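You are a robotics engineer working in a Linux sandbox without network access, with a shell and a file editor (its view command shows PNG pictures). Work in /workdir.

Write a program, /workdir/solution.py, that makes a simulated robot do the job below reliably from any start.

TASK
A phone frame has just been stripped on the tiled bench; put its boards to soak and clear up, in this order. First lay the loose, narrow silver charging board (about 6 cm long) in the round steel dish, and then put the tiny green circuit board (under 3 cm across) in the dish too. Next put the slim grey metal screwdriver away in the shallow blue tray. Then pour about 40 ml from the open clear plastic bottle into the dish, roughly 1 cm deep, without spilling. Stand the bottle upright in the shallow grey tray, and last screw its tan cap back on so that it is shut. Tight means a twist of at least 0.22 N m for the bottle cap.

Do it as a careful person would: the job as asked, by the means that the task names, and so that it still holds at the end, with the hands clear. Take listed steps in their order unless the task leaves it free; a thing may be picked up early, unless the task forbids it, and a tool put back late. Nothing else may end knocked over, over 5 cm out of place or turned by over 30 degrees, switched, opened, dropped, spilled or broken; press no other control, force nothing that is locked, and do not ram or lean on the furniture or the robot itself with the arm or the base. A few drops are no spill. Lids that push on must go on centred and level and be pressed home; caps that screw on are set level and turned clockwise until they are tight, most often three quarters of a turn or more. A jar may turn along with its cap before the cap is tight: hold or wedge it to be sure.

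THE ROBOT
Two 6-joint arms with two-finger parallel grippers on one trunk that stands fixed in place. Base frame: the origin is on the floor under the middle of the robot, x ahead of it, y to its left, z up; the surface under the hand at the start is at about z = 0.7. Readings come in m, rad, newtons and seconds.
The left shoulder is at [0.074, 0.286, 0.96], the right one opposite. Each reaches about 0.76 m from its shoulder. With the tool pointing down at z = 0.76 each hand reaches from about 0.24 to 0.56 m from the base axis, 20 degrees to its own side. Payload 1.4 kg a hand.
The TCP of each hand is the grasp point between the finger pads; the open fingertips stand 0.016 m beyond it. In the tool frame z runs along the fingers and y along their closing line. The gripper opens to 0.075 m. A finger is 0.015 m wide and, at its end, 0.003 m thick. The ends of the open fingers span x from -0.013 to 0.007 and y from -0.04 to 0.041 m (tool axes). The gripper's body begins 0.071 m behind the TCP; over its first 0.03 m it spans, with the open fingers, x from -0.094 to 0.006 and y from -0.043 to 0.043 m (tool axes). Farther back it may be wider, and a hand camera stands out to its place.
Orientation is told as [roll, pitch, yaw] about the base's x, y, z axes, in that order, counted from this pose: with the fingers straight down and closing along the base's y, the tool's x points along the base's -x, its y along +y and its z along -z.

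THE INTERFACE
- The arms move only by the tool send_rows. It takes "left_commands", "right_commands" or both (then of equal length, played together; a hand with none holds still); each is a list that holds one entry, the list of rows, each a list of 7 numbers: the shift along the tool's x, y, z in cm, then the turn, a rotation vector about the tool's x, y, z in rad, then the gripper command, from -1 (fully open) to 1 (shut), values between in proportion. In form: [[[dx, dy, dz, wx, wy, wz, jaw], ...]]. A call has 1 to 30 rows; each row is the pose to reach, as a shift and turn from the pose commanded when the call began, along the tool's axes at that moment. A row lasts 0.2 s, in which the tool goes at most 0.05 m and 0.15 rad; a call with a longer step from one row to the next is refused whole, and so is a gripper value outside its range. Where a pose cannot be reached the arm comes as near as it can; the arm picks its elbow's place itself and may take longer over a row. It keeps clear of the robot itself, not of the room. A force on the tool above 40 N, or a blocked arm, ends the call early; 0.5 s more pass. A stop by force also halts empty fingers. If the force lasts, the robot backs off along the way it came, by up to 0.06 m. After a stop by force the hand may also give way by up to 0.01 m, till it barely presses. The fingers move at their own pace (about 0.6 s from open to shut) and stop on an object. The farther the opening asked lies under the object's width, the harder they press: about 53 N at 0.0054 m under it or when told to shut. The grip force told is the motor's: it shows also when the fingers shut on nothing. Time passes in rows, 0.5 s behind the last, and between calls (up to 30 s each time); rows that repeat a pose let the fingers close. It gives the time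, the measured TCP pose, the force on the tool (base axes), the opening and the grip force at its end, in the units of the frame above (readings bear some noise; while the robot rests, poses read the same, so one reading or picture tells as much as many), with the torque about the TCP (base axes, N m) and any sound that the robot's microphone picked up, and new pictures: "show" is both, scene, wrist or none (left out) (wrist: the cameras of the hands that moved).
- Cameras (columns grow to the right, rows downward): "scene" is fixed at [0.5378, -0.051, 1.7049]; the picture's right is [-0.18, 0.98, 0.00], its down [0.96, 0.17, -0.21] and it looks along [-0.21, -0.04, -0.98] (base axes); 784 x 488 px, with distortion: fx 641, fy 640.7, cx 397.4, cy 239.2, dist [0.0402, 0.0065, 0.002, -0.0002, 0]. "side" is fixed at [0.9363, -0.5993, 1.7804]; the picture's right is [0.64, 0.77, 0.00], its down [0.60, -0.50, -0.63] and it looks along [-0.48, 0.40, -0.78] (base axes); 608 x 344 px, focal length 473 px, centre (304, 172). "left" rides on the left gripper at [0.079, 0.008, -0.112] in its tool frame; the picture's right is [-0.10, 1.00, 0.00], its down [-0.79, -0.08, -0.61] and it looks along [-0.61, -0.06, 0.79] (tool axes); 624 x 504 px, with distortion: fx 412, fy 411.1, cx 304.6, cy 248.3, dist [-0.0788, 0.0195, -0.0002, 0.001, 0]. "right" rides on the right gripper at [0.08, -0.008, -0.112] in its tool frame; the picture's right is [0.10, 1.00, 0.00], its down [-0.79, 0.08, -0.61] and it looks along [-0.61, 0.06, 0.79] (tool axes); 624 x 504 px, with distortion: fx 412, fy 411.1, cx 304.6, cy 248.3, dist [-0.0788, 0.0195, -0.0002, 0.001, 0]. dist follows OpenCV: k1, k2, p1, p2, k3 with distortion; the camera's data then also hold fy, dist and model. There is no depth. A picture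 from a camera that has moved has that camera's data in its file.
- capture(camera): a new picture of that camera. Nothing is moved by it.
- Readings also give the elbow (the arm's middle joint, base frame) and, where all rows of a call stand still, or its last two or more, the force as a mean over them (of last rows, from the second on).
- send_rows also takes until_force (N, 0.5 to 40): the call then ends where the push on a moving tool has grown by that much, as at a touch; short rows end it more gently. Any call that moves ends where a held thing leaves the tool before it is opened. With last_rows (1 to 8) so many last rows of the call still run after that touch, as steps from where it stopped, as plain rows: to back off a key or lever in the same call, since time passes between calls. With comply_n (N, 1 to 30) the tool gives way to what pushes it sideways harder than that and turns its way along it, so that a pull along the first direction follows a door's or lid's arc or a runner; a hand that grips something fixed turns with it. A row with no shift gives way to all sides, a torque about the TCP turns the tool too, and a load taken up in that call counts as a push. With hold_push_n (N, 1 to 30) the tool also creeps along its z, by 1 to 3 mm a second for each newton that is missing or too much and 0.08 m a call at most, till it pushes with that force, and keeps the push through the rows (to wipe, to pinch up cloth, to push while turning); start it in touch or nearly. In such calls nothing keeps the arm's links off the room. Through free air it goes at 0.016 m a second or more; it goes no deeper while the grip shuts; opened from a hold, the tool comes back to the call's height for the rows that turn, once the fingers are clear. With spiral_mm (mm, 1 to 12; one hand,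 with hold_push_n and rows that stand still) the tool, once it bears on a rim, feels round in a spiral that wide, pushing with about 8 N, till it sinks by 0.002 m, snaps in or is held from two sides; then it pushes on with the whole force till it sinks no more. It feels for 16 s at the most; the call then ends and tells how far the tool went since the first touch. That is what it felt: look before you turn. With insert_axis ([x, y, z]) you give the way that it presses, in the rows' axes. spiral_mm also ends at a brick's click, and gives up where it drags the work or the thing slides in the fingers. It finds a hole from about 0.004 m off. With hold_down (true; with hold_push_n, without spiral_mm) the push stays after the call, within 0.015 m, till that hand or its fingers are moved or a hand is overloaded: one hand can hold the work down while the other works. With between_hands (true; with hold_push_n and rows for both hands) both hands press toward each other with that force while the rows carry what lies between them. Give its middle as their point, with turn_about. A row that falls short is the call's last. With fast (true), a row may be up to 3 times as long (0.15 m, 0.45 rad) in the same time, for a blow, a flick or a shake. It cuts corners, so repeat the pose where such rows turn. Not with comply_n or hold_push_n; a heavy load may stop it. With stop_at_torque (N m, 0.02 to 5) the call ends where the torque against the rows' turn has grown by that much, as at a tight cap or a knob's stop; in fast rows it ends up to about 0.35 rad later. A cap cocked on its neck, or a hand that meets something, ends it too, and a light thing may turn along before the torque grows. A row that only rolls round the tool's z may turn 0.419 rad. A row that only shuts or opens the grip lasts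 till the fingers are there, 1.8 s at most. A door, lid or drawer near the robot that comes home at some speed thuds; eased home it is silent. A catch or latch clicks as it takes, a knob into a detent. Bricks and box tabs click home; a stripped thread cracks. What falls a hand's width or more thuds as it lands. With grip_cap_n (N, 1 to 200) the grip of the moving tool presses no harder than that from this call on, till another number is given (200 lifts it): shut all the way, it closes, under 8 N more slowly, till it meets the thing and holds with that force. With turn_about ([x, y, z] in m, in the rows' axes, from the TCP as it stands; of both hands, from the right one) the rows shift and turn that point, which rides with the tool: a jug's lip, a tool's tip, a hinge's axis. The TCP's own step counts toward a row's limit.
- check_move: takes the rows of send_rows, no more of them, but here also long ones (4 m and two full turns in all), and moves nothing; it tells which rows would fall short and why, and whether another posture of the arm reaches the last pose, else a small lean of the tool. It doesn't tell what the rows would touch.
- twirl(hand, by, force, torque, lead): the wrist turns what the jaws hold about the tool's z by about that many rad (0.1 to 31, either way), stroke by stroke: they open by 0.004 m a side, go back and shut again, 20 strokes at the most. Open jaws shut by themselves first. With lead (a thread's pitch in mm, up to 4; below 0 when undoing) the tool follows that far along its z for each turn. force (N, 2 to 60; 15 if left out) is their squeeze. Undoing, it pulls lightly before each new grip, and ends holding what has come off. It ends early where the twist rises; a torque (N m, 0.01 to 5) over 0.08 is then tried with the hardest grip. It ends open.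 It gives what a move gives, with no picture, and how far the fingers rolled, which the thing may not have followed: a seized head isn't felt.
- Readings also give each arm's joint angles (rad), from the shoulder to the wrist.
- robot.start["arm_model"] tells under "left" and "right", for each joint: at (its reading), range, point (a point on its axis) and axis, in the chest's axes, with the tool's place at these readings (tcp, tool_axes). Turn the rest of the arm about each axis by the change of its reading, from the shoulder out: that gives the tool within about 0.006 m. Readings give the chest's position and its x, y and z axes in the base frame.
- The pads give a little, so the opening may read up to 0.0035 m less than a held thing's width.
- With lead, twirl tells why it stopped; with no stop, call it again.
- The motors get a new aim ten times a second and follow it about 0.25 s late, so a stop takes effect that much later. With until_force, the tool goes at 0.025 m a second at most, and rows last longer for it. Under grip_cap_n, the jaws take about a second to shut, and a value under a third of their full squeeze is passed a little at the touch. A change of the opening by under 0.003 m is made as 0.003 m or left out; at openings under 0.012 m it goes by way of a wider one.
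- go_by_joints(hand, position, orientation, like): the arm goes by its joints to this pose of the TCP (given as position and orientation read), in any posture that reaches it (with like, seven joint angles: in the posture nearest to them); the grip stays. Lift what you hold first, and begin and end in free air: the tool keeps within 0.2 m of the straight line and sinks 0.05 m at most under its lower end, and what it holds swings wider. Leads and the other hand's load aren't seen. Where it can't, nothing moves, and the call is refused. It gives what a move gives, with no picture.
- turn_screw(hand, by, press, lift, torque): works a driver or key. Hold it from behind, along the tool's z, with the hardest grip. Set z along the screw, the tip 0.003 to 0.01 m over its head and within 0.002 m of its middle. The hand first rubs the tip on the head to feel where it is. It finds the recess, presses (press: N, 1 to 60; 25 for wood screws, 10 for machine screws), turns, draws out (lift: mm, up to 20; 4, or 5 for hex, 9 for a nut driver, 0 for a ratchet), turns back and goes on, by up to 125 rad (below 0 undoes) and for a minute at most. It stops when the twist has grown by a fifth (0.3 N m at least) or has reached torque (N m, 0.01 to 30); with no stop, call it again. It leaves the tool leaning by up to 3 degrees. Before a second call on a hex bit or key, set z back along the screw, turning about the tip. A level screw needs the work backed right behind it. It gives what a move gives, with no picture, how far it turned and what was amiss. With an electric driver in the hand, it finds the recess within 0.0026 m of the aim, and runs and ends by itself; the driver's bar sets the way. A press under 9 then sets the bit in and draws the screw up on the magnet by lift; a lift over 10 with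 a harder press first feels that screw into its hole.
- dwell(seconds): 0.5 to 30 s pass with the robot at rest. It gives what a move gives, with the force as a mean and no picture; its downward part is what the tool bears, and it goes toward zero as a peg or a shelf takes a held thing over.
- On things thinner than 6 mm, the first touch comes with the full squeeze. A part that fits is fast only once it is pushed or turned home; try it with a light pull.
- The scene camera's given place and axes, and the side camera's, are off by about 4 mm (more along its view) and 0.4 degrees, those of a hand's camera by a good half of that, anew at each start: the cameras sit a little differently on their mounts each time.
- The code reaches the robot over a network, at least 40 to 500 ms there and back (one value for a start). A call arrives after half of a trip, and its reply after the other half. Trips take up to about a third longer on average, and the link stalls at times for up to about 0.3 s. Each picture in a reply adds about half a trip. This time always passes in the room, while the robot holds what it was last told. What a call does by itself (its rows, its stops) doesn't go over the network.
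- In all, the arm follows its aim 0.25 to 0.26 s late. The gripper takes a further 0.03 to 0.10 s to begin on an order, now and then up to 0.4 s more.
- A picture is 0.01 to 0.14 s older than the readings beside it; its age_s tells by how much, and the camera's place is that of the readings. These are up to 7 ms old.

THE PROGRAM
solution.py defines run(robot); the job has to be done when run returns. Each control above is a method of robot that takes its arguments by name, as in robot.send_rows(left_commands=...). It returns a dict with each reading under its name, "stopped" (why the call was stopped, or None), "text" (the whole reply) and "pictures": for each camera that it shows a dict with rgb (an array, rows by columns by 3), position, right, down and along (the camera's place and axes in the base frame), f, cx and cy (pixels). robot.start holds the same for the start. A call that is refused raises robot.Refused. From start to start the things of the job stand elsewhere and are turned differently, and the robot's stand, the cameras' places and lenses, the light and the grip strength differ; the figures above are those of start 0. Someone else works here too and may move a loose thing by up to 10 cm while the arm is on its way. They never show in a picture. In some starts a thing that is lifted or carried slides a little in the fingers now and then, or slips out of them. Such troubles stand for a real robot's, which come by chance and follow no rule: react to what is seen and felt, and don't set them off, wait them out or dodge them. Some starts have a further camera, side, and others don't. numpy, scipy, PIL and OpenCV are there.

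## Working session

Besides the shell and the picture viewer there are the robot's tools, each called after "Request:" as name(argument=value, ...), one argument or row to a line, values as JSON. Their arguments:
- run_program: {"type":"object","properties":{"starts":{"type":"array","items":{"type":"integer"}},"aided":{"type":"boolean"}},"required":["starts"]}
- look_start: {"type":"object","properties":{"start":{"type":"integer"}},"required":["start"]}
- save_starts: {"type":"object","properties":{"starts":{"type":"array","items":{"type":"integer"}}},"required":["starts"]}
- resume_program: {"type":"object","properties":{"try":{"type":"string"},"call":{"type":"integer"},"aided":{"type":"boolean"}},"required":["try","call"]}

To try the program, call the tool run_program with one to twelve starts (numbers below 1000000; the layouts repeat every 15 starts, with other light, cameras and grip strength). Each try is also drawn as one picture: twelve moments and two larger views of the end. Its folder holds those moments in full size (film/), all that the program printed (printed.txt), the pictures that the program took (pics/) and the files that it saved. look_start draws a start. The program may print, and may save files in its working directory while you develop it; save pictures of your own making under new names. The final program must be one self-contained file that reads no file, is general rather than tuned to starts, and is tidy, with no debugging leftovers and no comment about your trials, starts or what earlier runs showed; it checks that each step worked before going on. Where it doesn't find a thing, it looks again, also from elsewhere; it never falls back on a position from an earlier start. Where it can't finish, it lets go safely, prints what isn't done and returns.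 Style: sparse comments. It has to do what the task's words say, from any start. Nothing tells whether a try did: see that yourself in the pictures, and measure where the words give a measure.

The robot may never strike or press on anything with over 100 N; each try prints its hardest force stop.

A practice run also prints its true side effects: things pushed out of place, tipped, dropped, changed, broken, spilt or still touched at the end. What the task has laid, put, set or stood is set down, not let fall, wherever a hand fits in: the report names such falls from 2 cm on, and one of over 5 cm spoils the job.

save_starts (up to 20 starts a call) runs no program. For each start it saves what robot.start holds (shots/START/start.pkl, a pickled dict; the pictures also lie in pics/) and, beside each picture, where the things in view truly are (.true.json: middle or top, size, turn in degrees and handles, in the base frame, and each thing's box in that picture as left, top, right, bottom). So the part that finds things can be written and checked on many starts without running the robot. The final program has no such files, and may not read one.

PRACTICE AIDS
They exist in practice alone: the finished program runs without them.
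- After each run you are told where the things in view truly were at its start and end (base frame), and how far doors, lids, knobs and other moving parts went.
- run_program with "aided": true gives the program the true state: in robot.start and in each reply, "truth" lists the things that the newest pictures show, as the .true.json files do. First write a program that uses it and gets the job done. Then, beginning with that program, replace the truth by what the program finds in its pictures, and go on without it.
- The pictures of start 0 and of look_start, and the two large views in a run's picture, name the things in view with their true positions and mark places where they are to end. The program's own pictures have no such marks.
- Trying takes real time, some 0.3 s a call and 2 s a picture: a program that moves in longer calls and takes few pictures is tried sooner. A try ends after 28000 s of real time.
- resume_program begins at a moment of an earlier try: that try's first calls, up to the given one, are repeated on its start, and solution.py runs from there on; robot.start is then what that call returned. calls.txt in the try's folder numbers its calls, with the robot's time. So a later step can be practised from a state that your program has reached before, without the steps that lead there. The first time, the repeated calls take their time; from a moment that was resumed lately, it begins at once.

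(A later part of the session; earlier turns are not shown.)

```bash
cd /workdir/dev; ls -la; cat B.txt; ps aux | grep python | head
```

```text
total 127176
drwxr-xr-x 2 agent agent     4096 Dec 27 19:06 .
drwxr-xr-x 8 agent agent     4096 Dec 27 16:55 ..
-rw-r--r-- 1 agent agent        0 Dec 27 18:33 A.txt
-rw-r--r-- 1 agent agent        0 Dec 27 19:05 B.txt
-rw-r--r-- 1 agent agent      942 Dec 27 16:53 base.py
-rw-r--r-- 1 agent agent   241389 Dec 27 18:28 cal.pkl
-rw-r--r-- 1 agent agent    23753 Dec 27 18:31 calib.pkl
-rw-r--r-- 1 agent agent     1014 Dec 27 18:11 ds.py
-rw-r--r-- 1 agent agent      463 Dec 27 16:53 e1.py
-rw-r--r-- 1 agent agent      936 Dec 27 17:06 e10.py
-rw-r--r-- 1 agent agent     1033 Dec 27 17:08 e11.py
-rw-r--r-- 1 agent agent      376 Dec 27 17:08 e12.py
-rw-r--r-- 1 agent agent     1391 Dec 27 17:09 e13.py
-rw-r--r-- 1 agent agent      956 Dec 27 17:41 e14.py
-rw-r--r-- 1 agent agent      437 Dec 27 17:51 e15.py
-rw-r--r-- 1 agent agent     1072 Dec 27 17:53 e16.py
-rw-r--r-- 1 agent agent      514 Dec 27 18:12 e17.py
-rw-r--r-- 1 agent agent      512 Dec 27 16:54 e2.py
-rw-r--r-- 1 agent agent     1682 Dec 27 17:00 e3.py
-rw-r--r-- 1 agent agent     5944 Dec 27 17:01 e4.py
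-rw-r--r-- 1 agent agent     2393 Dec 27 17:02 e5.py
-rw-r--r-- 1 agent agent     2882 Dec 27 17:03 e6.py
-rw-r--r-- 1 agent agent      814 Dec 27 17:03 e7.py
-rw-r--r-- 1 agent agent     1272 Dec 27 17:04 e8.py
-rw-r--r-- 1 agent agent      651 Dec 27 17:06 e9.py
-rw-r--r-- 1 agent agent     1454 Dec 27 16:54 kin.py
-rw-r--r-- 1 agent agent      607 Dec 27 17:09 lay.py
-rw-r--r-- 1 agent agent     1661 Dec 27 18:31 lib.py
-rwxr-xr-x 1 agent agent       55 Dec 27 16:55 mk.sh
-rw-r--r-- 1 agent agent     1014 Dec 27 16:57 mont.py
-rw-r--r-- 1 agent agent     5935 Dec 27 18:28 p_arm.py
-rw-r--r-- 1 agent agent     3892 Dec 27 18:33 p_kin.py
-rw-r--r-- 1 agent agent    12942 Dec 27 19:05 p_view.py
-rw-r--r-- 1 agent agent     5732 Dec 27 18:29 p_world.py
-rwxr-xr-x 1 agent agent      116 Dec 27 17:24 pr.sh
-rw-r--r-- 1 agent agent      724 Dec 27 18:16 t1.py
-rw-r--r-- 1 agent agent      883 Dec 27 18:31 t10.py
-rw-r--r-- 1 agent agent      927 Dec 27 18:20 t2.py
-rw-r--r-- 1 agent agent     1988 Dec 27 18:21 t3.py
-rw-r--r-- 1 agent agent     2201 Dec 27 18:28 t4.py
-rw-r--r-- 1 agent agent     1660 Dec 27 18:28 t5.py
-rw-r--r-- 1 agent agent     1859 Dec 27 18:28 t6.py
-rw-r--r-- 1 agent agent     1556 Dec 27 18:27 t7.py
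-rw-r--r-- 1 agent agent     2085 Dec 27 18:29 t8.py
-rw-r--r-- 1 agent agent      849 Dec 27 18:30 t9.py
-rw-r--r-- 1 agent agent     4821 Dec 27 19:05 train.py
-rw-r--r-- 1 agent agent  2043510 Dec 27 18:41 trainA.pkl
-rw-r--r-- 1 agent agent 63894399 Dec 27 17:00 views0.pkl
-rw-r--r-- 1 agent agent 63762352 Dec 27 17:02 views0f.pkl
-rw-r--r-- 1 agent agent     1234 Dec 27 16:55 x1.py
-rw-r--r-- 1 agent agent     1301 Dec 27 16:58 x2.py
-rw-r--r-- 1 agent agent     1014 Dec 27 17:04 x3.py
-rw-r--r-- 1 agent agent     1378 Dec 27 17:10 x4.py
-rw-r--r-- 1 agent agent     4290 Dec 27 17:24 x5.py
-rw-r--r-- 1 agent agent     1763 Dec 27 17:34 x6.py
-rw-r--r-- 1 agent agent     1045 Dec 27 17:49 x7.py
-rw-r--r-- 1 agent agent     2832 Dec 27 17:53 x8.py
-rw-r--r-- 1 agent agent     1186 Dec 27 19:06 x9.py
-rw-r--r-- 1 agent agent     1278 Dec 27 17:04 xarm.py
-rw-r--r-- 1 agent agent      615 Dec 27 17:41 xcom.py
-rw-r--r-- 1 agent agent     2083 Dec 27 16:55 xlib.py
-rw-r--r-- 1 agent agent     1704 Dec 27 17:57 xlog.py
agent     3753  0.0  0.0   7696  3224 ?        SN   19:05   0:00 timeout 1500 python3 train.py B charger screwdriver
agent     3811  0.0  0.0   4320  2684 ?        S    19:09   0:00 grep python
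```

```bash
cd /workdir/dev; cat p_kin.py p_arm.py
```

```text
"""Put two phone boards to soak, clear the screwdriver away, pour, and cap the bottle."""
import functools
import itertools

import cv2
import numpy as np
from scipy.ndimage import map_coordinates
from scipy.spatial.transform import Rotation

HANDS = ("left", "right")
JOINTS = [0, 1, 3, 4, 5, 6]
BENCH = 0.70
UP = np.array([0.0, 0.0, 1.0])
DOWN_POSE = np.diag([-1.0, 1.0, -1.0])
FULL_OPENING = 0.075
rad, deg, norm = np.radians, np.degrees, np.linalg.norm


class Trouble(Exception):
    pass


def turn(v):
    v = np.asarray(v, float)
    return Rotation.from_rotvec(v.reshape(-1, 3)).as_matrix().reshape(v.shape[:-1] + (3, 3))


def turn_about(axis, angle):
    return turn(np.multiply.outer(np.asarray(angle, float), axis))


def rotvec(R):
    return Rotation.from_matrix(R).as_rotvec()


def heading(angle):
    return np.stack([np.cos(angle), np.sin(angle), 0 * angle], -1)


def wrap(angle):
    return (angle + np.pi) % (2 * np.pi) - np.pi


def nearest_rotation(M):
    u, _, v = np.linalg.svd(M)
    return u @ v


def tool_axes(yaw, lean=0.0):
    """Fingers down, closing across the heading yaw, tips leaning toward that heading."""
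    return turn_about(UP, yaw) @ turn_about([0, -1.0, 0], lean) @ DOWN_POSE


class Chain:
    """Forward and closed-form inverse kinematics of one arm."""

    def __init__(self, start, hand):
        model = start["arm_model"][hand]
        C, origin = np.array(start["chest axes"]).T, np.array(start["chest position"])
        self.zero = np.array(model["at"])[JOINTS]
        self.limits = np.array(model["range"])[JOINTS]
        self.axes = np.array(model["axis"])[JOINTS] @ C.T
        self.axes /= norm(self.axes, axis=1)[:, None]
        self.points = np.array(model["point"])[JOINTS] @ C.T + origin
        self.tcp = C @ model["tcp"] + origin
        self.frame = nearest_rotation(C @ np.array(model["tool_axes"]).T)
        self.level = np.array([0, 0, np.pi / 2, 0, np.pi / 2, 0])
        p, R, A, P = self.forward(self.level)
        self.base, self.level_frame = P[0] * [1, 1, 0], R
        self.signs = np.sign([A[0, 2], 1, 1, 1, A[4, 2], A[5, 0]])
        wrist = np.array([P[4, 0], P[5, 1], P[5, 2]])
        self.wrist = R.T @ (wrist - p)
        self.shoulder = complex(P[1, 0] - P[0, 0], P[1, 2])
        self.upper, self.fore = (complex(*(P[i + 1] - P[i])[::2]) for i in (1, 2))
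        self.link = wrist[0] - P[3, 0]

    def forward(self, q):
        R, t, A, P = np.eye(3), np.zeros(3), [], []
        for axis, point, r in zip(self.axes, self.points, turn(self.axes * (q - self.zero)[:, None])):
            A.append(R @ axis)
            P.append(R @ point + t)
            R, t = R @ r, t + R @ (point - r @ point)
        return R @ self.tcp + t, R @ self.frame, np.array(A), np.array(P)

    def inverse(self, p, R):
        """Joints for any stack of poses, and how far they stay from their limits (rad)."""
        w = p + R @ self.wrist - self.base
        swing = np.arctan2(w[..., 1], w[..., 0])
        M = turn_about(UP, -swing) @ R @ self.level_frame.T
        pitch = np.arctan2(-M[..., 2, 0], M[..., 0, 0])
        side = np.arcsin(np.clip(M[..., 1, 0], -1, 1))
        roll = np.arctan2(-M[..., 1, 2], M[..., 1, 1])
        d = np.hypot(w[..., 0], w[..., 1]) + 1j * w[..., 2] - self.link * np.exp(-1j * pitch) - self.shoulder
        a, b = abs(self.upper), abs(self.fore)
        cos = (abs(d) ** 2 - a * a - b * b) / (2 * a * b)
        bend = np.arccos(np.clip(cos, -1, 1))
        q2 = wrap(np.angle(self.upper) - np.angle(d) + np.angle(a + b * np.exp(-1j * bend)))
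        q3 = bend + np.angle(self.fore) - np.angle(self.upper)
        q = np.stack([swing, q2, q3, wrap(pitch - q2 - q3), side, roll], -1) * self.signs + self.level
        margin = np.minimum(q - self.limits[:, 0], self.limits[:, 1] - q).min(-1)
        return q, np.minimum(margin, np.where(cos < 1, bend - 0.3, -0.3 - (cos - 1)))


class Arm(Chain):
    """An arm whose true joints differ from their readings, and whose joints stick."""

    MASSES = [1.5, 1.0, 0.45, 0.4, 0.7]
    STIFFNESS = np.array([80.0, 80, 80, 10, 10, 10])
    PLAY = rad(0.18)

    def __init__(self, robot, hand):
        super().__init__(robot.start, hand)
        self.robot, self.hand = robot, hand
        self.sign = 1 if hand == "right" else -1
        self.faults = np.zeros(18)
        self.offset, self.sag, self.twist, self.stray = np.split(self.faults, [6, 12, 15])
        self.push, self.play, self.stick = 0.0, 0.0, np.ones(6)
        self.jaw, self.q, self.state = -1.0, None, None
        self.read(robot.start)
        self.aim = self.q.copy()
        (p, R, A, P), picture = self.forward(self.q), robot.start["pictures"][hand]
        self.home = np.cross(A, p - P).T
        self.eye = R.T @ (picture["position"] - p)
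        self.lens = nearest_rotation(R.T @ np.column_stack([picture["right"], picture["down"], picture["along"]]))

    def read(self, state):
        self.state = state
        R = Rotation.from_euler("xyz", state[self.hand + "_orientation"]).as_matrix() @ DOWN_POSE
        q = np.array(state[self.hand + "_joint angles"])[JOINTS]
        fine = self.inverse(np.array(state[self.hand + "_position"]), R)[0]
        q = (q + fine) / 2 if abs(fine - q).max() < 0.006 else q
        if self.q is not None:
            self.play = float(np.clip(self.play + (q[0] - self.q[0]) / self.PLAY, -1, 1))
        self.q, self.reading = q, (np.array(state[self.hand + "_position"]), R)

    def value(self, name):
        return np.array(self.state[f"{self.hand}_{name}"])

    def load(self, q):
        """Rough gravity torque on each joint."""
        p, R, A, P = self.forward(q)
        centres = np.array([(P[1] + P[2]) / 2, (P[2] + P[3]) / 2, (P[3] + P[4]) / 2, P[5], p + R @ [-0.03, 0, -0.09]])
        weights = np.outer(self.MASSES, -9.8 * UP)
        return np.array([A[j] @ np.cross(centres - P[j], weights)[max(j - 1, 0):].sum(0) for j in range(6)])

    def error(self, q, play):
        return self.offset + self.sag * self.load(q) - np.eye(6)[0] * self.PLAY * play

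    @property
    def shift(self):
        """Readings are nearly right about position at the start pose, whatever the offsets."""
        return self.stray - self.home @ self.offset

    def pose(self):
        p, R = self.forward(self.q + self.error(self.q, self.play))[:2]
        return p + self.shift, R

    def solve(self, p, R):
        q, margin = self.inverse(p - self.shift, R)
        if margin < -0.02:
            raise Trouble(f"the {self.hand} arm cannot reach {np.round(p, 3)}")
        q = q - self.error(q, 0)
        q[0] += self.PLAY * np.clip(self.play + (q[0] + self.PLAY * self.play - self.q[0]) / self.PLAY * 3, -1, 1)
        return np.clip(q, self.limits[:, 0] + 0.015, self.limits[:, 1] - 0.015)

    def friction(self, q):
        return self.stick * rad([0.2, 0.14, 0.2, 0.28, 0.24, 0.26] + abs(self.load(q)) * [0, 0.055, 0.03, 0.03, 0, 0])

    def send(self, rows, **options):
        reply = self.robot.send_rows(**{self.hand + "_commands": [rows]}, **options)
        self.read(reply)
        return reply

    def spring(self, q, force):
        """How far past q the soft joints are commanded to press with this force."""
        p, _, A, P = self.forward(q)
        return np.cross(A, p - P) @ force / self.STIFFNESS

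    def follow(self, path, push=0.0, touch=False, **options):
        """Run through joint positions, commanding each joint ahead by its friction."""
        pushes = np.minimum(np.arange(1, len(path) + 1) / min(len(path), 4), 1) * (push - self.push) + self.push
        for first in range(0, len(path), 28):
            begin, last, rows, band = self.q, self.q.copy(), [], self.friction(self.q)
            lead = np.clip(self.aim - self.q - self.spring(self.q, -self.push * UP), -band, band)
            p0, R0 = self.forward(self.aim)[:2]
            for q, self.push in zip(path[first:first + 28], pushes[first:]):
                moves = abs(q - last) > rad(0.06)
                lead = np.where(moves, np.sign(q - last) * self.friction(q), lead)
                last = np.where(moves, q, last)
                aim = q + lead + self.spring(q, -self.push * UP)
                aim = np.clip(aim, self.limits[:, 0] + 0.005, self.limits[:, 1] - 0.005)
                p, R = self.forward(aim)[:2]
                rows.append([*map(float, R0.T @ (p - p0) * 100), *map(float, rotvec(R0.T @ R)), self.jaw])
            reply = self.send(rows + rows[-1:], **options)
            if reply["stopped"] or "out of reach" in reply["text"]:
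                self.aim, self.push = self.q.copy(), 0.0
                return reply["stopped"] or "out of reach"
            band, travel = self.friction(self.q), self.q - begin
            slid = (abs(travel) > rad(0.25)) & (travel * lead > 0)
            self.aim = aim if touch or push else self.q + np.where(slid, lead, np.clip(aim - self.q, -band, band))
        return None

    def line(self, p, R, step=0.02, swing=0.1, about=np.zeros(3), **options):
        p0, R0 = self.pose()
        w, a, b = rotvec(R @ R0.T), p0 + R0 @ about, p + R @ about
        n = int(max(norm(p - p0) / step, norm(w) / swing)) + 1
        frames = [(f, turn(w * f) @ R0) for f in np.arange(1, n + 1) / n]
        return self.follow([self.solve(a + (b - a) * f - M @ about, M) for f, M in frames], **options)

    def settle(self, p, R, tolerance=0.001, tries=4):
        for _ in range(tries):
            here, frame = self.pose()
            if norm(here - p) < tolerance and norm(rotvec(frame @ R.T)) < tolerance * 8:
                break
            self.line(p, R)

    def grip(self, width, rows=4, **options):
        self.jaw = float(np.clip(1 - 2 * width / FULL_OPENING, -1, 1))
        self.send([[0, 0, 0, 0, 0, 0, self.jaw]] * rows, **options)
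        return float(self.value("grip_width"))
```

```bash
cd /workdir/dev; cat p_view.py p_world.py
```

```text
def rounded(length, width, radius):
    arcs = np.linspace(0, np.pi / 2, 9) + np.arange(4)[:, None] * np.pi / 2
    corners = np.array([[1, 1], [-1, 1], [-1, -1], [1, -1]]) * [length / 2 - radius, width / 2 - radius]
    return (corners[:, None] + radius * heading(arcs)[..., :2]).reshape(-1, 2)


def disc(radius):
    return rounded(2 * radius, 2 * radius, radius)


def along(line, count):
    """Evenly spaced points of a polyline, and its directions there."""
    way = np.r_[0, np.cumsum(norm(np.diff(line, axis=0), axis=1) + 1e-9)]
    at = (np.arange(count) + 0.5) / count * way[-1]
    before, points, after = (np.column_stack([np.interp(at + d, way, c) for c in line.T]) for d in (-3e-4, 0, 3e-4))
    return points, (after - before) / norm(after - before, axis=1)[:, None]


class Shape:
    """An outline, the height at which it shows, and the turn after which it looks the same."""

    def __init__(self, outline, height, period, taper=None, tall=0.0):
        self.outline, self.height, self.period, self.taper = np.array(outline, float), height, rad(period), taper
        self.top = max(height, tall)
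        self.levels = np.array([0.1, 0.4, 0.7]) * tall if tall else [height]
        self.radius = norm(self.outline, axis=1).max()
        self.step = 0.003 if self.radius > 0.06 else 0.002 if tall else 0.0015
        self.half = int((self.radius + 0.016) / self.step)
        closed = np.c_[self.outline, np.zeros(len(self.outline))][np.r_[:len(self.outline), 0]]
        self.points, self.tangents = along(closed, int(np.clip(self.radius * 1600, 48, 100)))
        self.normals = np.cross(self.tangents, UP)

    @functools.cache
    def stamps(self, yaw):
        """Kernels that average over the outline's directions, its inside and its surroundings."""
        M, size = turn_about(UP, yaw)[:2].T, (2 * self.half + 1,) * 2
        rim, body = np.zeros(size, complex), np.zeros(size, np.uint8)
        cells = np.int32(np.round(self.points @ M / self.step + self.half))
        np.add.at(rim, tuple(cells.T), (self.normals @ M @ [1, 1j]) ** 2 / len(cells))
        cv2.fillPoly(body, [np.int32((self.outline @ M[:2] / self.step + self.half)[:, ::-1] * 16)], 1, shift=4)
        depth = (cv2.distanceTransform(body, cv2.DIST_L2, 5) - cv2.distanceTransform(1 - body, cv2.DIST_L2, 5)) * self.step
        inside, around = depth > min(0.004, depth.max() / 3), (depth < -0.005) & (depth > -0.014)
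        return [np.float32(kernel) for kernel in (rim.real, rim.imag, inside / inside.sum(), around / around.sum())]


CHIP = [(12.6, -12.3), (14.2, 5.9), (10.8, 11.5), (-8.2, 12.3), (-13.4, 4.3), (-14.2, -1.3), (-8.4, -1.5), (-7.4, -7.7), (0.6, -11.3)]
DRIVER = [(-49.5, -4.2), (17, -4.2), (21.5, -2.8), (30.5, -2.2), (30.5, -0.8), (49.5, -0.8)]
SHAPES = {
    "blue tray": Shape(rounded(0.1889, 0.1291, 0.012), 0.0234, 180, taper=0.0043),
    "grey tray": Shape(rounded(0.1883, 0.1285, 0.012), 0.0234, 180, taper=0.0043),
    "phone": Shape(rounded(0.1494, 0.0717, 0.0096), 0.0044, 180, taper=0),
    "dish": Shape(disc(0.0433), 0.0318, 0),
    "can": Shape(disc(0.027), 0.02, 0, tall=0.14),
    "bottle": Shape(disc(0.0355), 0.02, 0, tall=0.156),
    "chip": Shape(np.array(CHIP) / 1000, 0.001, 360),
    "cap": Shape(disc(0.016), 0.022, 0),
    "charger": Shape(rounded(0.062, 0.016, 0.003), 0.002, 180),
    "screwdriver": Shape(np.array(DRIVER + [(x, -y) for x, y in DRIVER[::-1]]) / 1000, 0.004, 360),
}
#LOOKS
LOOKS = {}
#END


def ramp(value, low, high):
    return np.clip((value - low) / (high - low), 0, 1)


class View:
    """A picture as log brightness, blueness and greenness, with the pose of its camera."""

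    MIX = np.array([[0.33, 0.34, 0.33], [-1, 0, 1], [-0.5, 1, -0.5]], np.float32)

    def __init__(self, picture):
        light = np.log(cv2.GaussianBlur(picture["rgb"].astype(np.float32), (0, 0), 0.7) + 10)
        self.image = light @ self.MIX.T
        self.free = np.ones(light.shape[:2], np.uint8)
        self.focus = np.array([picture["f"], picture.get("fy", picture["f"])])
        self.centre = np.array([picture["cx"], picture["cy"]])
        self.dist = np.array(picture.get("dist", np.zeros(5)))
        self.t = np.array(picture["position"], float)
        self.R = nearest_rotation(np.column_stack([picture["right"], picture["down"], picture["along"]]))
        self.given, self.arm, self.matches = (self.t, self.R), None, []
        self.noise, self.spread = np.zeros(6), np.repeat([0.005, rad(0.45)], 3)
        cv2.rectangle(self.free, (0, 0), self.free.shape[::-1], 0, 7)
        self.place()

    def tint(self):
        """The bench's blueness and greenness in this picture."""
        pixels = self.project(np.moveaxis(np.mgrid[0.25:0.7:0.005, -0.45:0.45:0.005, BENCH:BENCH + 0.1], 0, -1)[:, :, 0])
        colours = self.sample(pixels)[self.shows(pixels)]
        colours = colours[colours[:, 1] <= np.percentile(colours[:, 1], 60)] if len(colours) else np.zeros((1, 3))
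        return np.median(colours, 0) * np.float32([0, 1, 1])

    def place(self):
        self.t, self.R = self.given[0] + self.noise[:3], turn(self.noise[3:]) @ self.given[1]

    def project(self, points):
        c = (points - self.t) @ self.R
        x, y = np.moveaxis(np.clip(c[..., :2] / np.maximum(c[..., 2:], 1e-3), -1.3, 1.3), -1, 0)
        k1, k2, p1, p2, k3 = self.dist
        r = x * x + y * y
        scale = 1 + r * (k1 + r * (k2 + r * k3))
        bent = [x * scale + 2 * p1 * x * y + p2 * (r + 2 * x * x), y * scale + 2 * p2 * x * y + p1 * (r + 2 * y * y)]
        return np.stack(bent, -1) * self.focus + self.centre

    def shows(self, pixels):
        return map_coordinates(self.free, [pixels[..., 1], pixels[..., 0]], order=0) > 0

    def sample(self, pixels, image=None):
        u = pixels.astype(np.float32)
        image = self.image if image is None else image
        return cv2.remap(image, u[..., 0], u[..., 1], cv2.INTER_LINEAR, borderMode=cv2.BORDER_REPLICATE)

    def cover(self, mask, points, margin, value=0):
        hull = cv2.convexHull(np.int32(np.round(self.project(points))))
        cv2.fillConvexPoly(mask, hull, value)
        return cv2.polylines(mask, [hull], True, 0, 2 * margin + 1)

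    def slopes(self, points, shift):
        return (self.project(points + shift * 1e-4) - self.project(points)) / 1e-4

    def match(self, points, tangents, reach, polarity=None):
        """Which of the points have an edge within reach pixels, that edge's pixel, and its normal."""
        pixels, way = self.project(points), self.slopes(points, tangents)
        way /= norm(way, axis=1)[:, None] + 1e-9
        normals, steps = way[:, ::-1] * [1, -1], np.arange(-reach - 0.75, reach + 0.8, 0.25)
        lines = pixels[:, None] + steps[:, None] * normals[:, None]
        profile = sum(self.sample(lines + side * way[:, None]) for side in (-1.5, 0, 1.5)) / 3
        change = profile[:, 6:] - profile[:, :-6]
        strength = norm(change, axis=2) if polarity is None else change @ polarity
        peak = np.pad((strength[:, 1:-1] >= strength[:, 2:]) & (strength[:, 1:-1] >= strength[:, :-2]), [(0, 0), (1, 1)])
        strength = strength * peak
        best = (strength * np.exp(-0.5 * (steps[3:-3] / reach) ** 2)).argmax(1)
        rows = np.arange(len(points))
        good = (strength[rows, best] > 0.03) & self.shows(pixels) & self.shows(lines[rows, best + 3])
        return good, lines[rows, best + 3][good], normals[good]

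    def misfit(self, points, pixels, normals):
        """Distances to matched edges in pixels, and their change for a shift of the points."""
        gain = np.stack([(self.slopes(points, axis) * normals).sum(1) for axis in np.eye(3)], 1)
        return ((self.project(points) - pixels) * normals).sum(1), gain

    def without(self, things):
        """The usable pixels, less these things; a tray's floor stays."""
        free = self.free.copy()
        for thing in things:
            shape = thing.shape
            rims = [thing.carry(shape.points + UP * z) for z in (0, shape.top)]
            if ((np.vstack(rims) - self.t) @ self.R[:, 2]).min() < 0.01:
                continue
            clear = np.ones_like(free)
            self.cover(clear, np.vstack(rims), 3)
            if "tray" in thing.name:
                inner = [thing.carry(shape.points - shape.normals * 0.008 + UP * z) for z in (0, shape.top)]
                clear |= np.bitwise_and(*[self.cover(np.zeros_like(free), rim, 1, 1) for rim in inner])
            free &= clear
        return free

    def cues(self, low, high, z, step, free):
        """Cue maps of the level plane at height z, rows along x and columns along y."""
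        x, y = np.meshgrid(*(np.arange(a, b, step) for a, b in zip(low, high)), indexing="ij")
        pixels = self.project(np.dstack([x, y, np.full(x.shape, z)]))
        seen = self.sample(pixels, free) > 0
        if seen.sum() < 200:
            return None
        zoom = np.median(norm(np.diff(pixels, axis=1), axis=2)[seen[:, 1:]])
        plan = self.sample(pixels, cv2.GaussianBlur(self.image, (0, 0), max(zoom * 0.4, 0.1)))
        light, blue, green = np.moveaxis(plan - self.tint, 2, 0)
        slope = (cv2.Sobel(plan, -1, 0, 1) + 1j * cv2.Sobel(plan, -1, 1, 0)) / 8
        edge = slope[..., 0] ** 2 + 0.5 * slope[..., 1] ** 2 + slope[..., 2] ** 2
        grain = 9 * np.median(abs(edge[seen]))
        faint, sharp = (edge / (abs(edge) + max(min(grain, 0.03 ** 2), least ** 2)) for least in (0.014, 0.05))
        level = np.uint8(np.clip(np.where(seen, light, np.median(light[seen])) * 45, 0, 255))
        light = light - cv2.medianBlur(level, int(0.025 / step) * 2 + 1) / 45
        maps = dict(blue=ramp(blue, 0.6, 1.0), grey=ramp(blue, 0.05, 0.2) - ramp(blue, 0.6, 1.0), tan=ramp(-blue, 0, 0.12),
                    green=ramp(green, 0.03, 0.14) * ramp(-blue, -0.6, -0.4), red=ramp(-green, 0.2, 0.4),
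                    dark=ramp(-light, 0.08, 0.5), bright=ramp(light, 0.05, 0.3), busy=abs(faint), sharp=abs(sharp),
                    hidden=0 * light, edge=faint, hard=sharp)
        return {name: np.where(seen, m, name == "hidden") for name, m in maps.items()}, np.dstack([x, y])

    def scores(self, name, low, high, free):
        """For each place in the box, how well the thing fits there, and its pose."""
        shape, (bias, rim, inside, around) = SHAPES[name], LOOKS[name]
        pad, layers = shape.half * shape.step, 0
        for z in shape.levels:
            found = self.cues(np.subtract(low, pad), np.add(high, pad), BENCH + z, shape.step, free)
            if found is None:
                return np.array([-9.0]), np.zeros((1, 3))
            maps, places = found
            edge, *areas = (sum(weight * maps[cue] for cue, weight in cues.items()) for cues in (rim, inside, around))
            layers += np.float32([edge.real, edge.imag, *areas]) / len(shape.levels)
        best, yaws = np.full(places.shape[:2], -99.0), np.zeros(places.shape[:2])
        for yaw in np.linspace(0, shape.period, int(shape.period * shape.radius / shape.step / 2.6) + 1, endpoint=False):
            score = sum(cv2.filter2D(layer, -1, kernel) for layer, kernel in zip(layers, shape.stamps(yaw)))
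            yaws[score > best], best = yaw, np.maximum(score, best)
        core = np.s_[shape.half:-shape.half, shape.half:-shape.half]
        return best[core].ravel() + bias, np.dstack([places, yaws])[core].reshape(-1, 3)


FINGER_EDGE = np.array([[-32.5, -0.5, -25], [-5.9, -0.5, 12.5], [6.5, -0.5, 12.5], [6.5, 2, 12.5], [6.5, 6.6, -13.6], [6.5, 19.9, -45]]) / 1000
FINGER_BULK = np.vstack([FINGER_EDGE, [[-0.056, 0, -0.058], [0.0065, 0.024, -0.058]]])


def finger(points, side, width):
    return (points + [0, width / 2, 0]) * [1, side, 1]


class HandView(View):
    """A picture from a hand's camera, placed by the arm's calibration."""

    def __init__(self, picture, arm):
        self.q, self.play, self.width = arm.q, arm.play, float(arm.value("grip_width"))
        super().__init__(picture)
        self.arm, self.spread = arm, np.repeat([0.0004, rad(0.06)], 3)
        self.place()
        for side in (-1, 1):
            self.cover(self.free, self.tcp + finger(FINGER_BULK, side, self.width) @ self.axes.T, 6)
        self.free[int(0.73 * len(self.free)):] = 0

    def place(self):
        arm = self.arm
        if arm:
            p, R, A, P = arm.forward(self.q + arm.error(self.q, self.play))
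            holder = R @ turn(arm.twist)
            eye, self.axes = holder @ arm.eye, turn(self.noise[3:]) @ holder
            self.t, self.R = p + eye + arm.shift + self.noise[:3], self.axes @ arm.lens
            self.tcp = self.t - self.axes @ arm.eye
            joints, zero = np.vstack([np.cross(A, p + eye - P).T, A.T]), np.zeros((3, 6))
            self.moves = np.hstack([joints - np.vstack([arm.home, zero]), joints * arm.load(self.q),
                                    np.vstack([np.cross(R.T, eye).T, R]), np.eye(6, 3)])


class Thing:
    def __init__(self, name, pose):
        self.name, self.shape, self.pose = name, SHAPES[name], np.array(pose, float)

    @property
    def foot(self):
        return np.r_[self.pose[:2], BENCH]

    def carry(self, points):
        return points @ turn_about(UP, self.pose[2]).T + self.foot

    def edge(self, eye):
        """The outline seen from eye, in the thing's own frame, and its tangents in the room."""
        shape, M = self.shape, turn_about(UP, self.pose[2])
        points = shape.points + UP * shape.height
        if shape.taper is not None:
            wall = shape.normals - UP * shape.taper / shape.height
            faces = (((eye - self.foot) @ M - points) * wall).sum(1) > 0
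            points = points - np.outer(faces, UP * shape.height) - faces[:, None] * shape.normals * shape.taper
        return points, shape.tangents @ M.T


def match_things(view, things, reach):
    view.matches = []
    for thing in things:
        points, tangents = thing.edge(view.t)
        good, pixels, normals = view.match(thing.carry(points), tangents, reach)
        if good.sum() >= 12:
            view.matches.append((thing, points[good], pixels, normals))


def agreement(view):
    """How many matched edge points of the view the model explains, and their share."""
    misses = [view.misfit(thing.carry(points), *seen)[0] for thing, points, *seen in view.matches]
    close = abs(np.concatenate(misses + [[9]])) < 1
    return close.sum(), close.mean()


def fit_mount(arm, views):
    """Move the hand's camera till the fingers lie where its pictures show them."""
    view = views[0]
    own, view.image, view.free = (view.image, view.free), np.mean([v.image for v in views], 0), np.ones_like(view.free)
    edges = [along(finger(FINGER_EDGE, side, view.width)[::side], 50) for side in (-1, 1)]
    points, tangents = (np.vstack(part) @ view.axes.T for part in zip(*edges))
    for reach in (16, 12, 8, 5, 3, 3):
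        good, pixels, normals = view.match(view.tcp + points, tangents, reach, np.array([1.0, 0, 0]))
        miss, gain = view.misfit(view.tcp + points[good], pixels, normals)
        weight = 1 / np.hypot(miss, reach / 4)
        arm.eye = arm.eye + np.linalg.lstsq(gain * weight[:, None], miss * weight, rcond=None)[0] @ view.axes
        view.place()
    view.image, view.free = own


def aim_roughly(view, things, span):
    """Turn the view's camera, by up to span, so that the things' outlines fall on edges."""
    edges = [thing.edge(view.t) for thing in things]
    points = np.vstack([thing.carry(edge[0]) for thing, edge in zip(things, edges)])
    way = view.slopes(points, np.vstack([edge[1] for edge in edges])) @ [1, 1j]
    slope = cv2.Sobel(view.image, -1, 1, 0) + 1j * cv2.Sobel(view.image, -1, 0, 1)
    edge = (slope ** 2).sum(2)
    edge = edge / (abs(edge) + max(25 * np.median(abs(edge)), 0.03)) * view.free
    edge = cv2.GaussianBlur(np.float32(np.dstack([edge.real, edge.imag])), (0, 0), 2.5)
    edge[[0, -1]], edge[:, [0, -1]] = 0, 0
    facing, best = -np.conj(way / (abs(way) + 1e-9)) ** 2, (-np.inf, None)
    tilts = np.array(list(itertools.product(np.arange(-span, span, rad(0.35)), repeat=2)))
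    for roll in np.arange(-span, span + 1e-3, rad(1)):
        rolled = view.t + (points - view.t) @ turn(view.R[:, 2] * roll)
        flow = [view.slopes(rolled, np.cross(rolled - view.t, axis)) for axis in view.R.T[:2]]
        found = view.sample(view.project(rolled) + np.tensordot(tilts, flow, 1), edge)
        fit = found[..., 0] @ facing.real - found[..., 1] @ facing.imag
        best = max(best, (fit.max(), tuple(view.R @ [*tilts[fit.argmax()], roll])))
    view.noise[3:] += best[1]
    view.place()


USUAL_FAULTS = np.r_[rad([0, 0, 0, 0, 0, 0, 0, 0, 0.1, 0.65, 0.65, 0, 0, 0, 0]), 0, 0, 0]
FAULT_SPREAD = np.r_[rad([0.5, 0.8, 1, 3, 1.5, 2.5, 0.01, 0.04, 0.1, 0.3, 0.4, 0.2, 0.3, 0.3, 0.3]), [0.006] * 3]


def adjust(views, things, arms=(), scale=0.5, rounds=3):
    """Fit the things' poses, the arms' faults and each view's own error to the matched edges."""
    blocks = [(thing, thing.pose, thing.pose.copy(), np.array([0.02, 0.02, 0.3])) for thing in things]
    blocks += [(arm, arm.faults, USUAL_FAULTS, FAULT_SPREAD) for arm in arms] + [(view, view.noise, 0, view.spread) for view in views]
    ends = np.cumsum([len(block[1]) for block in blocks])
    columns = {id(block[0]): np.arange(end - len(block[1]), end) for block, end in zip(blocks, ends)}
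    for _ in range(rounds):
        pull = np.concatenate([spread ** -2.0 for *_, spread in blocks])
        for view in views:
            pull[columns[id(view)]] /= 1 + np.mean((view.noise / view.spread) ** 2) / 4
        H, g = np.diag(pull), pull * np.concatenate([value - mean for _, value, mean, _ in blocks])
        for view in views:
            for thing, points, pixels, normals in view.matches:
                points = thing.carry(points)
                miss, gain = view.misfit(points, pixels, normals)
                camera = -np.hstack([gain, np.cross(points - view.t, gain)])
                parts = [(view, camera), (thing, np.c_[gain[:, :2], np.cross(points - thing.foot, gain)[:, 2]])]
                parts += [(view.arm, camera @ view.moves)] if view.arm else []
                at, J = (np.hstack(part) for part in zip(*[(columns[id(owner)], J) for owner, J in parts if id(owner) in columns]))
                weight = 0.25 / (scale ** 2 + miss ** 2)
                H[np.ix_(at, at)] += J.T @ (J * weight[:, None])
                g[at] += J.T @ (weight * miss)
        step = np.linalg.solve(H, -g)
        for owner, value, *_ in blocks:
            value += step[columns[id(owner)]]
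        for view in views:
            view.place()
    return H
```

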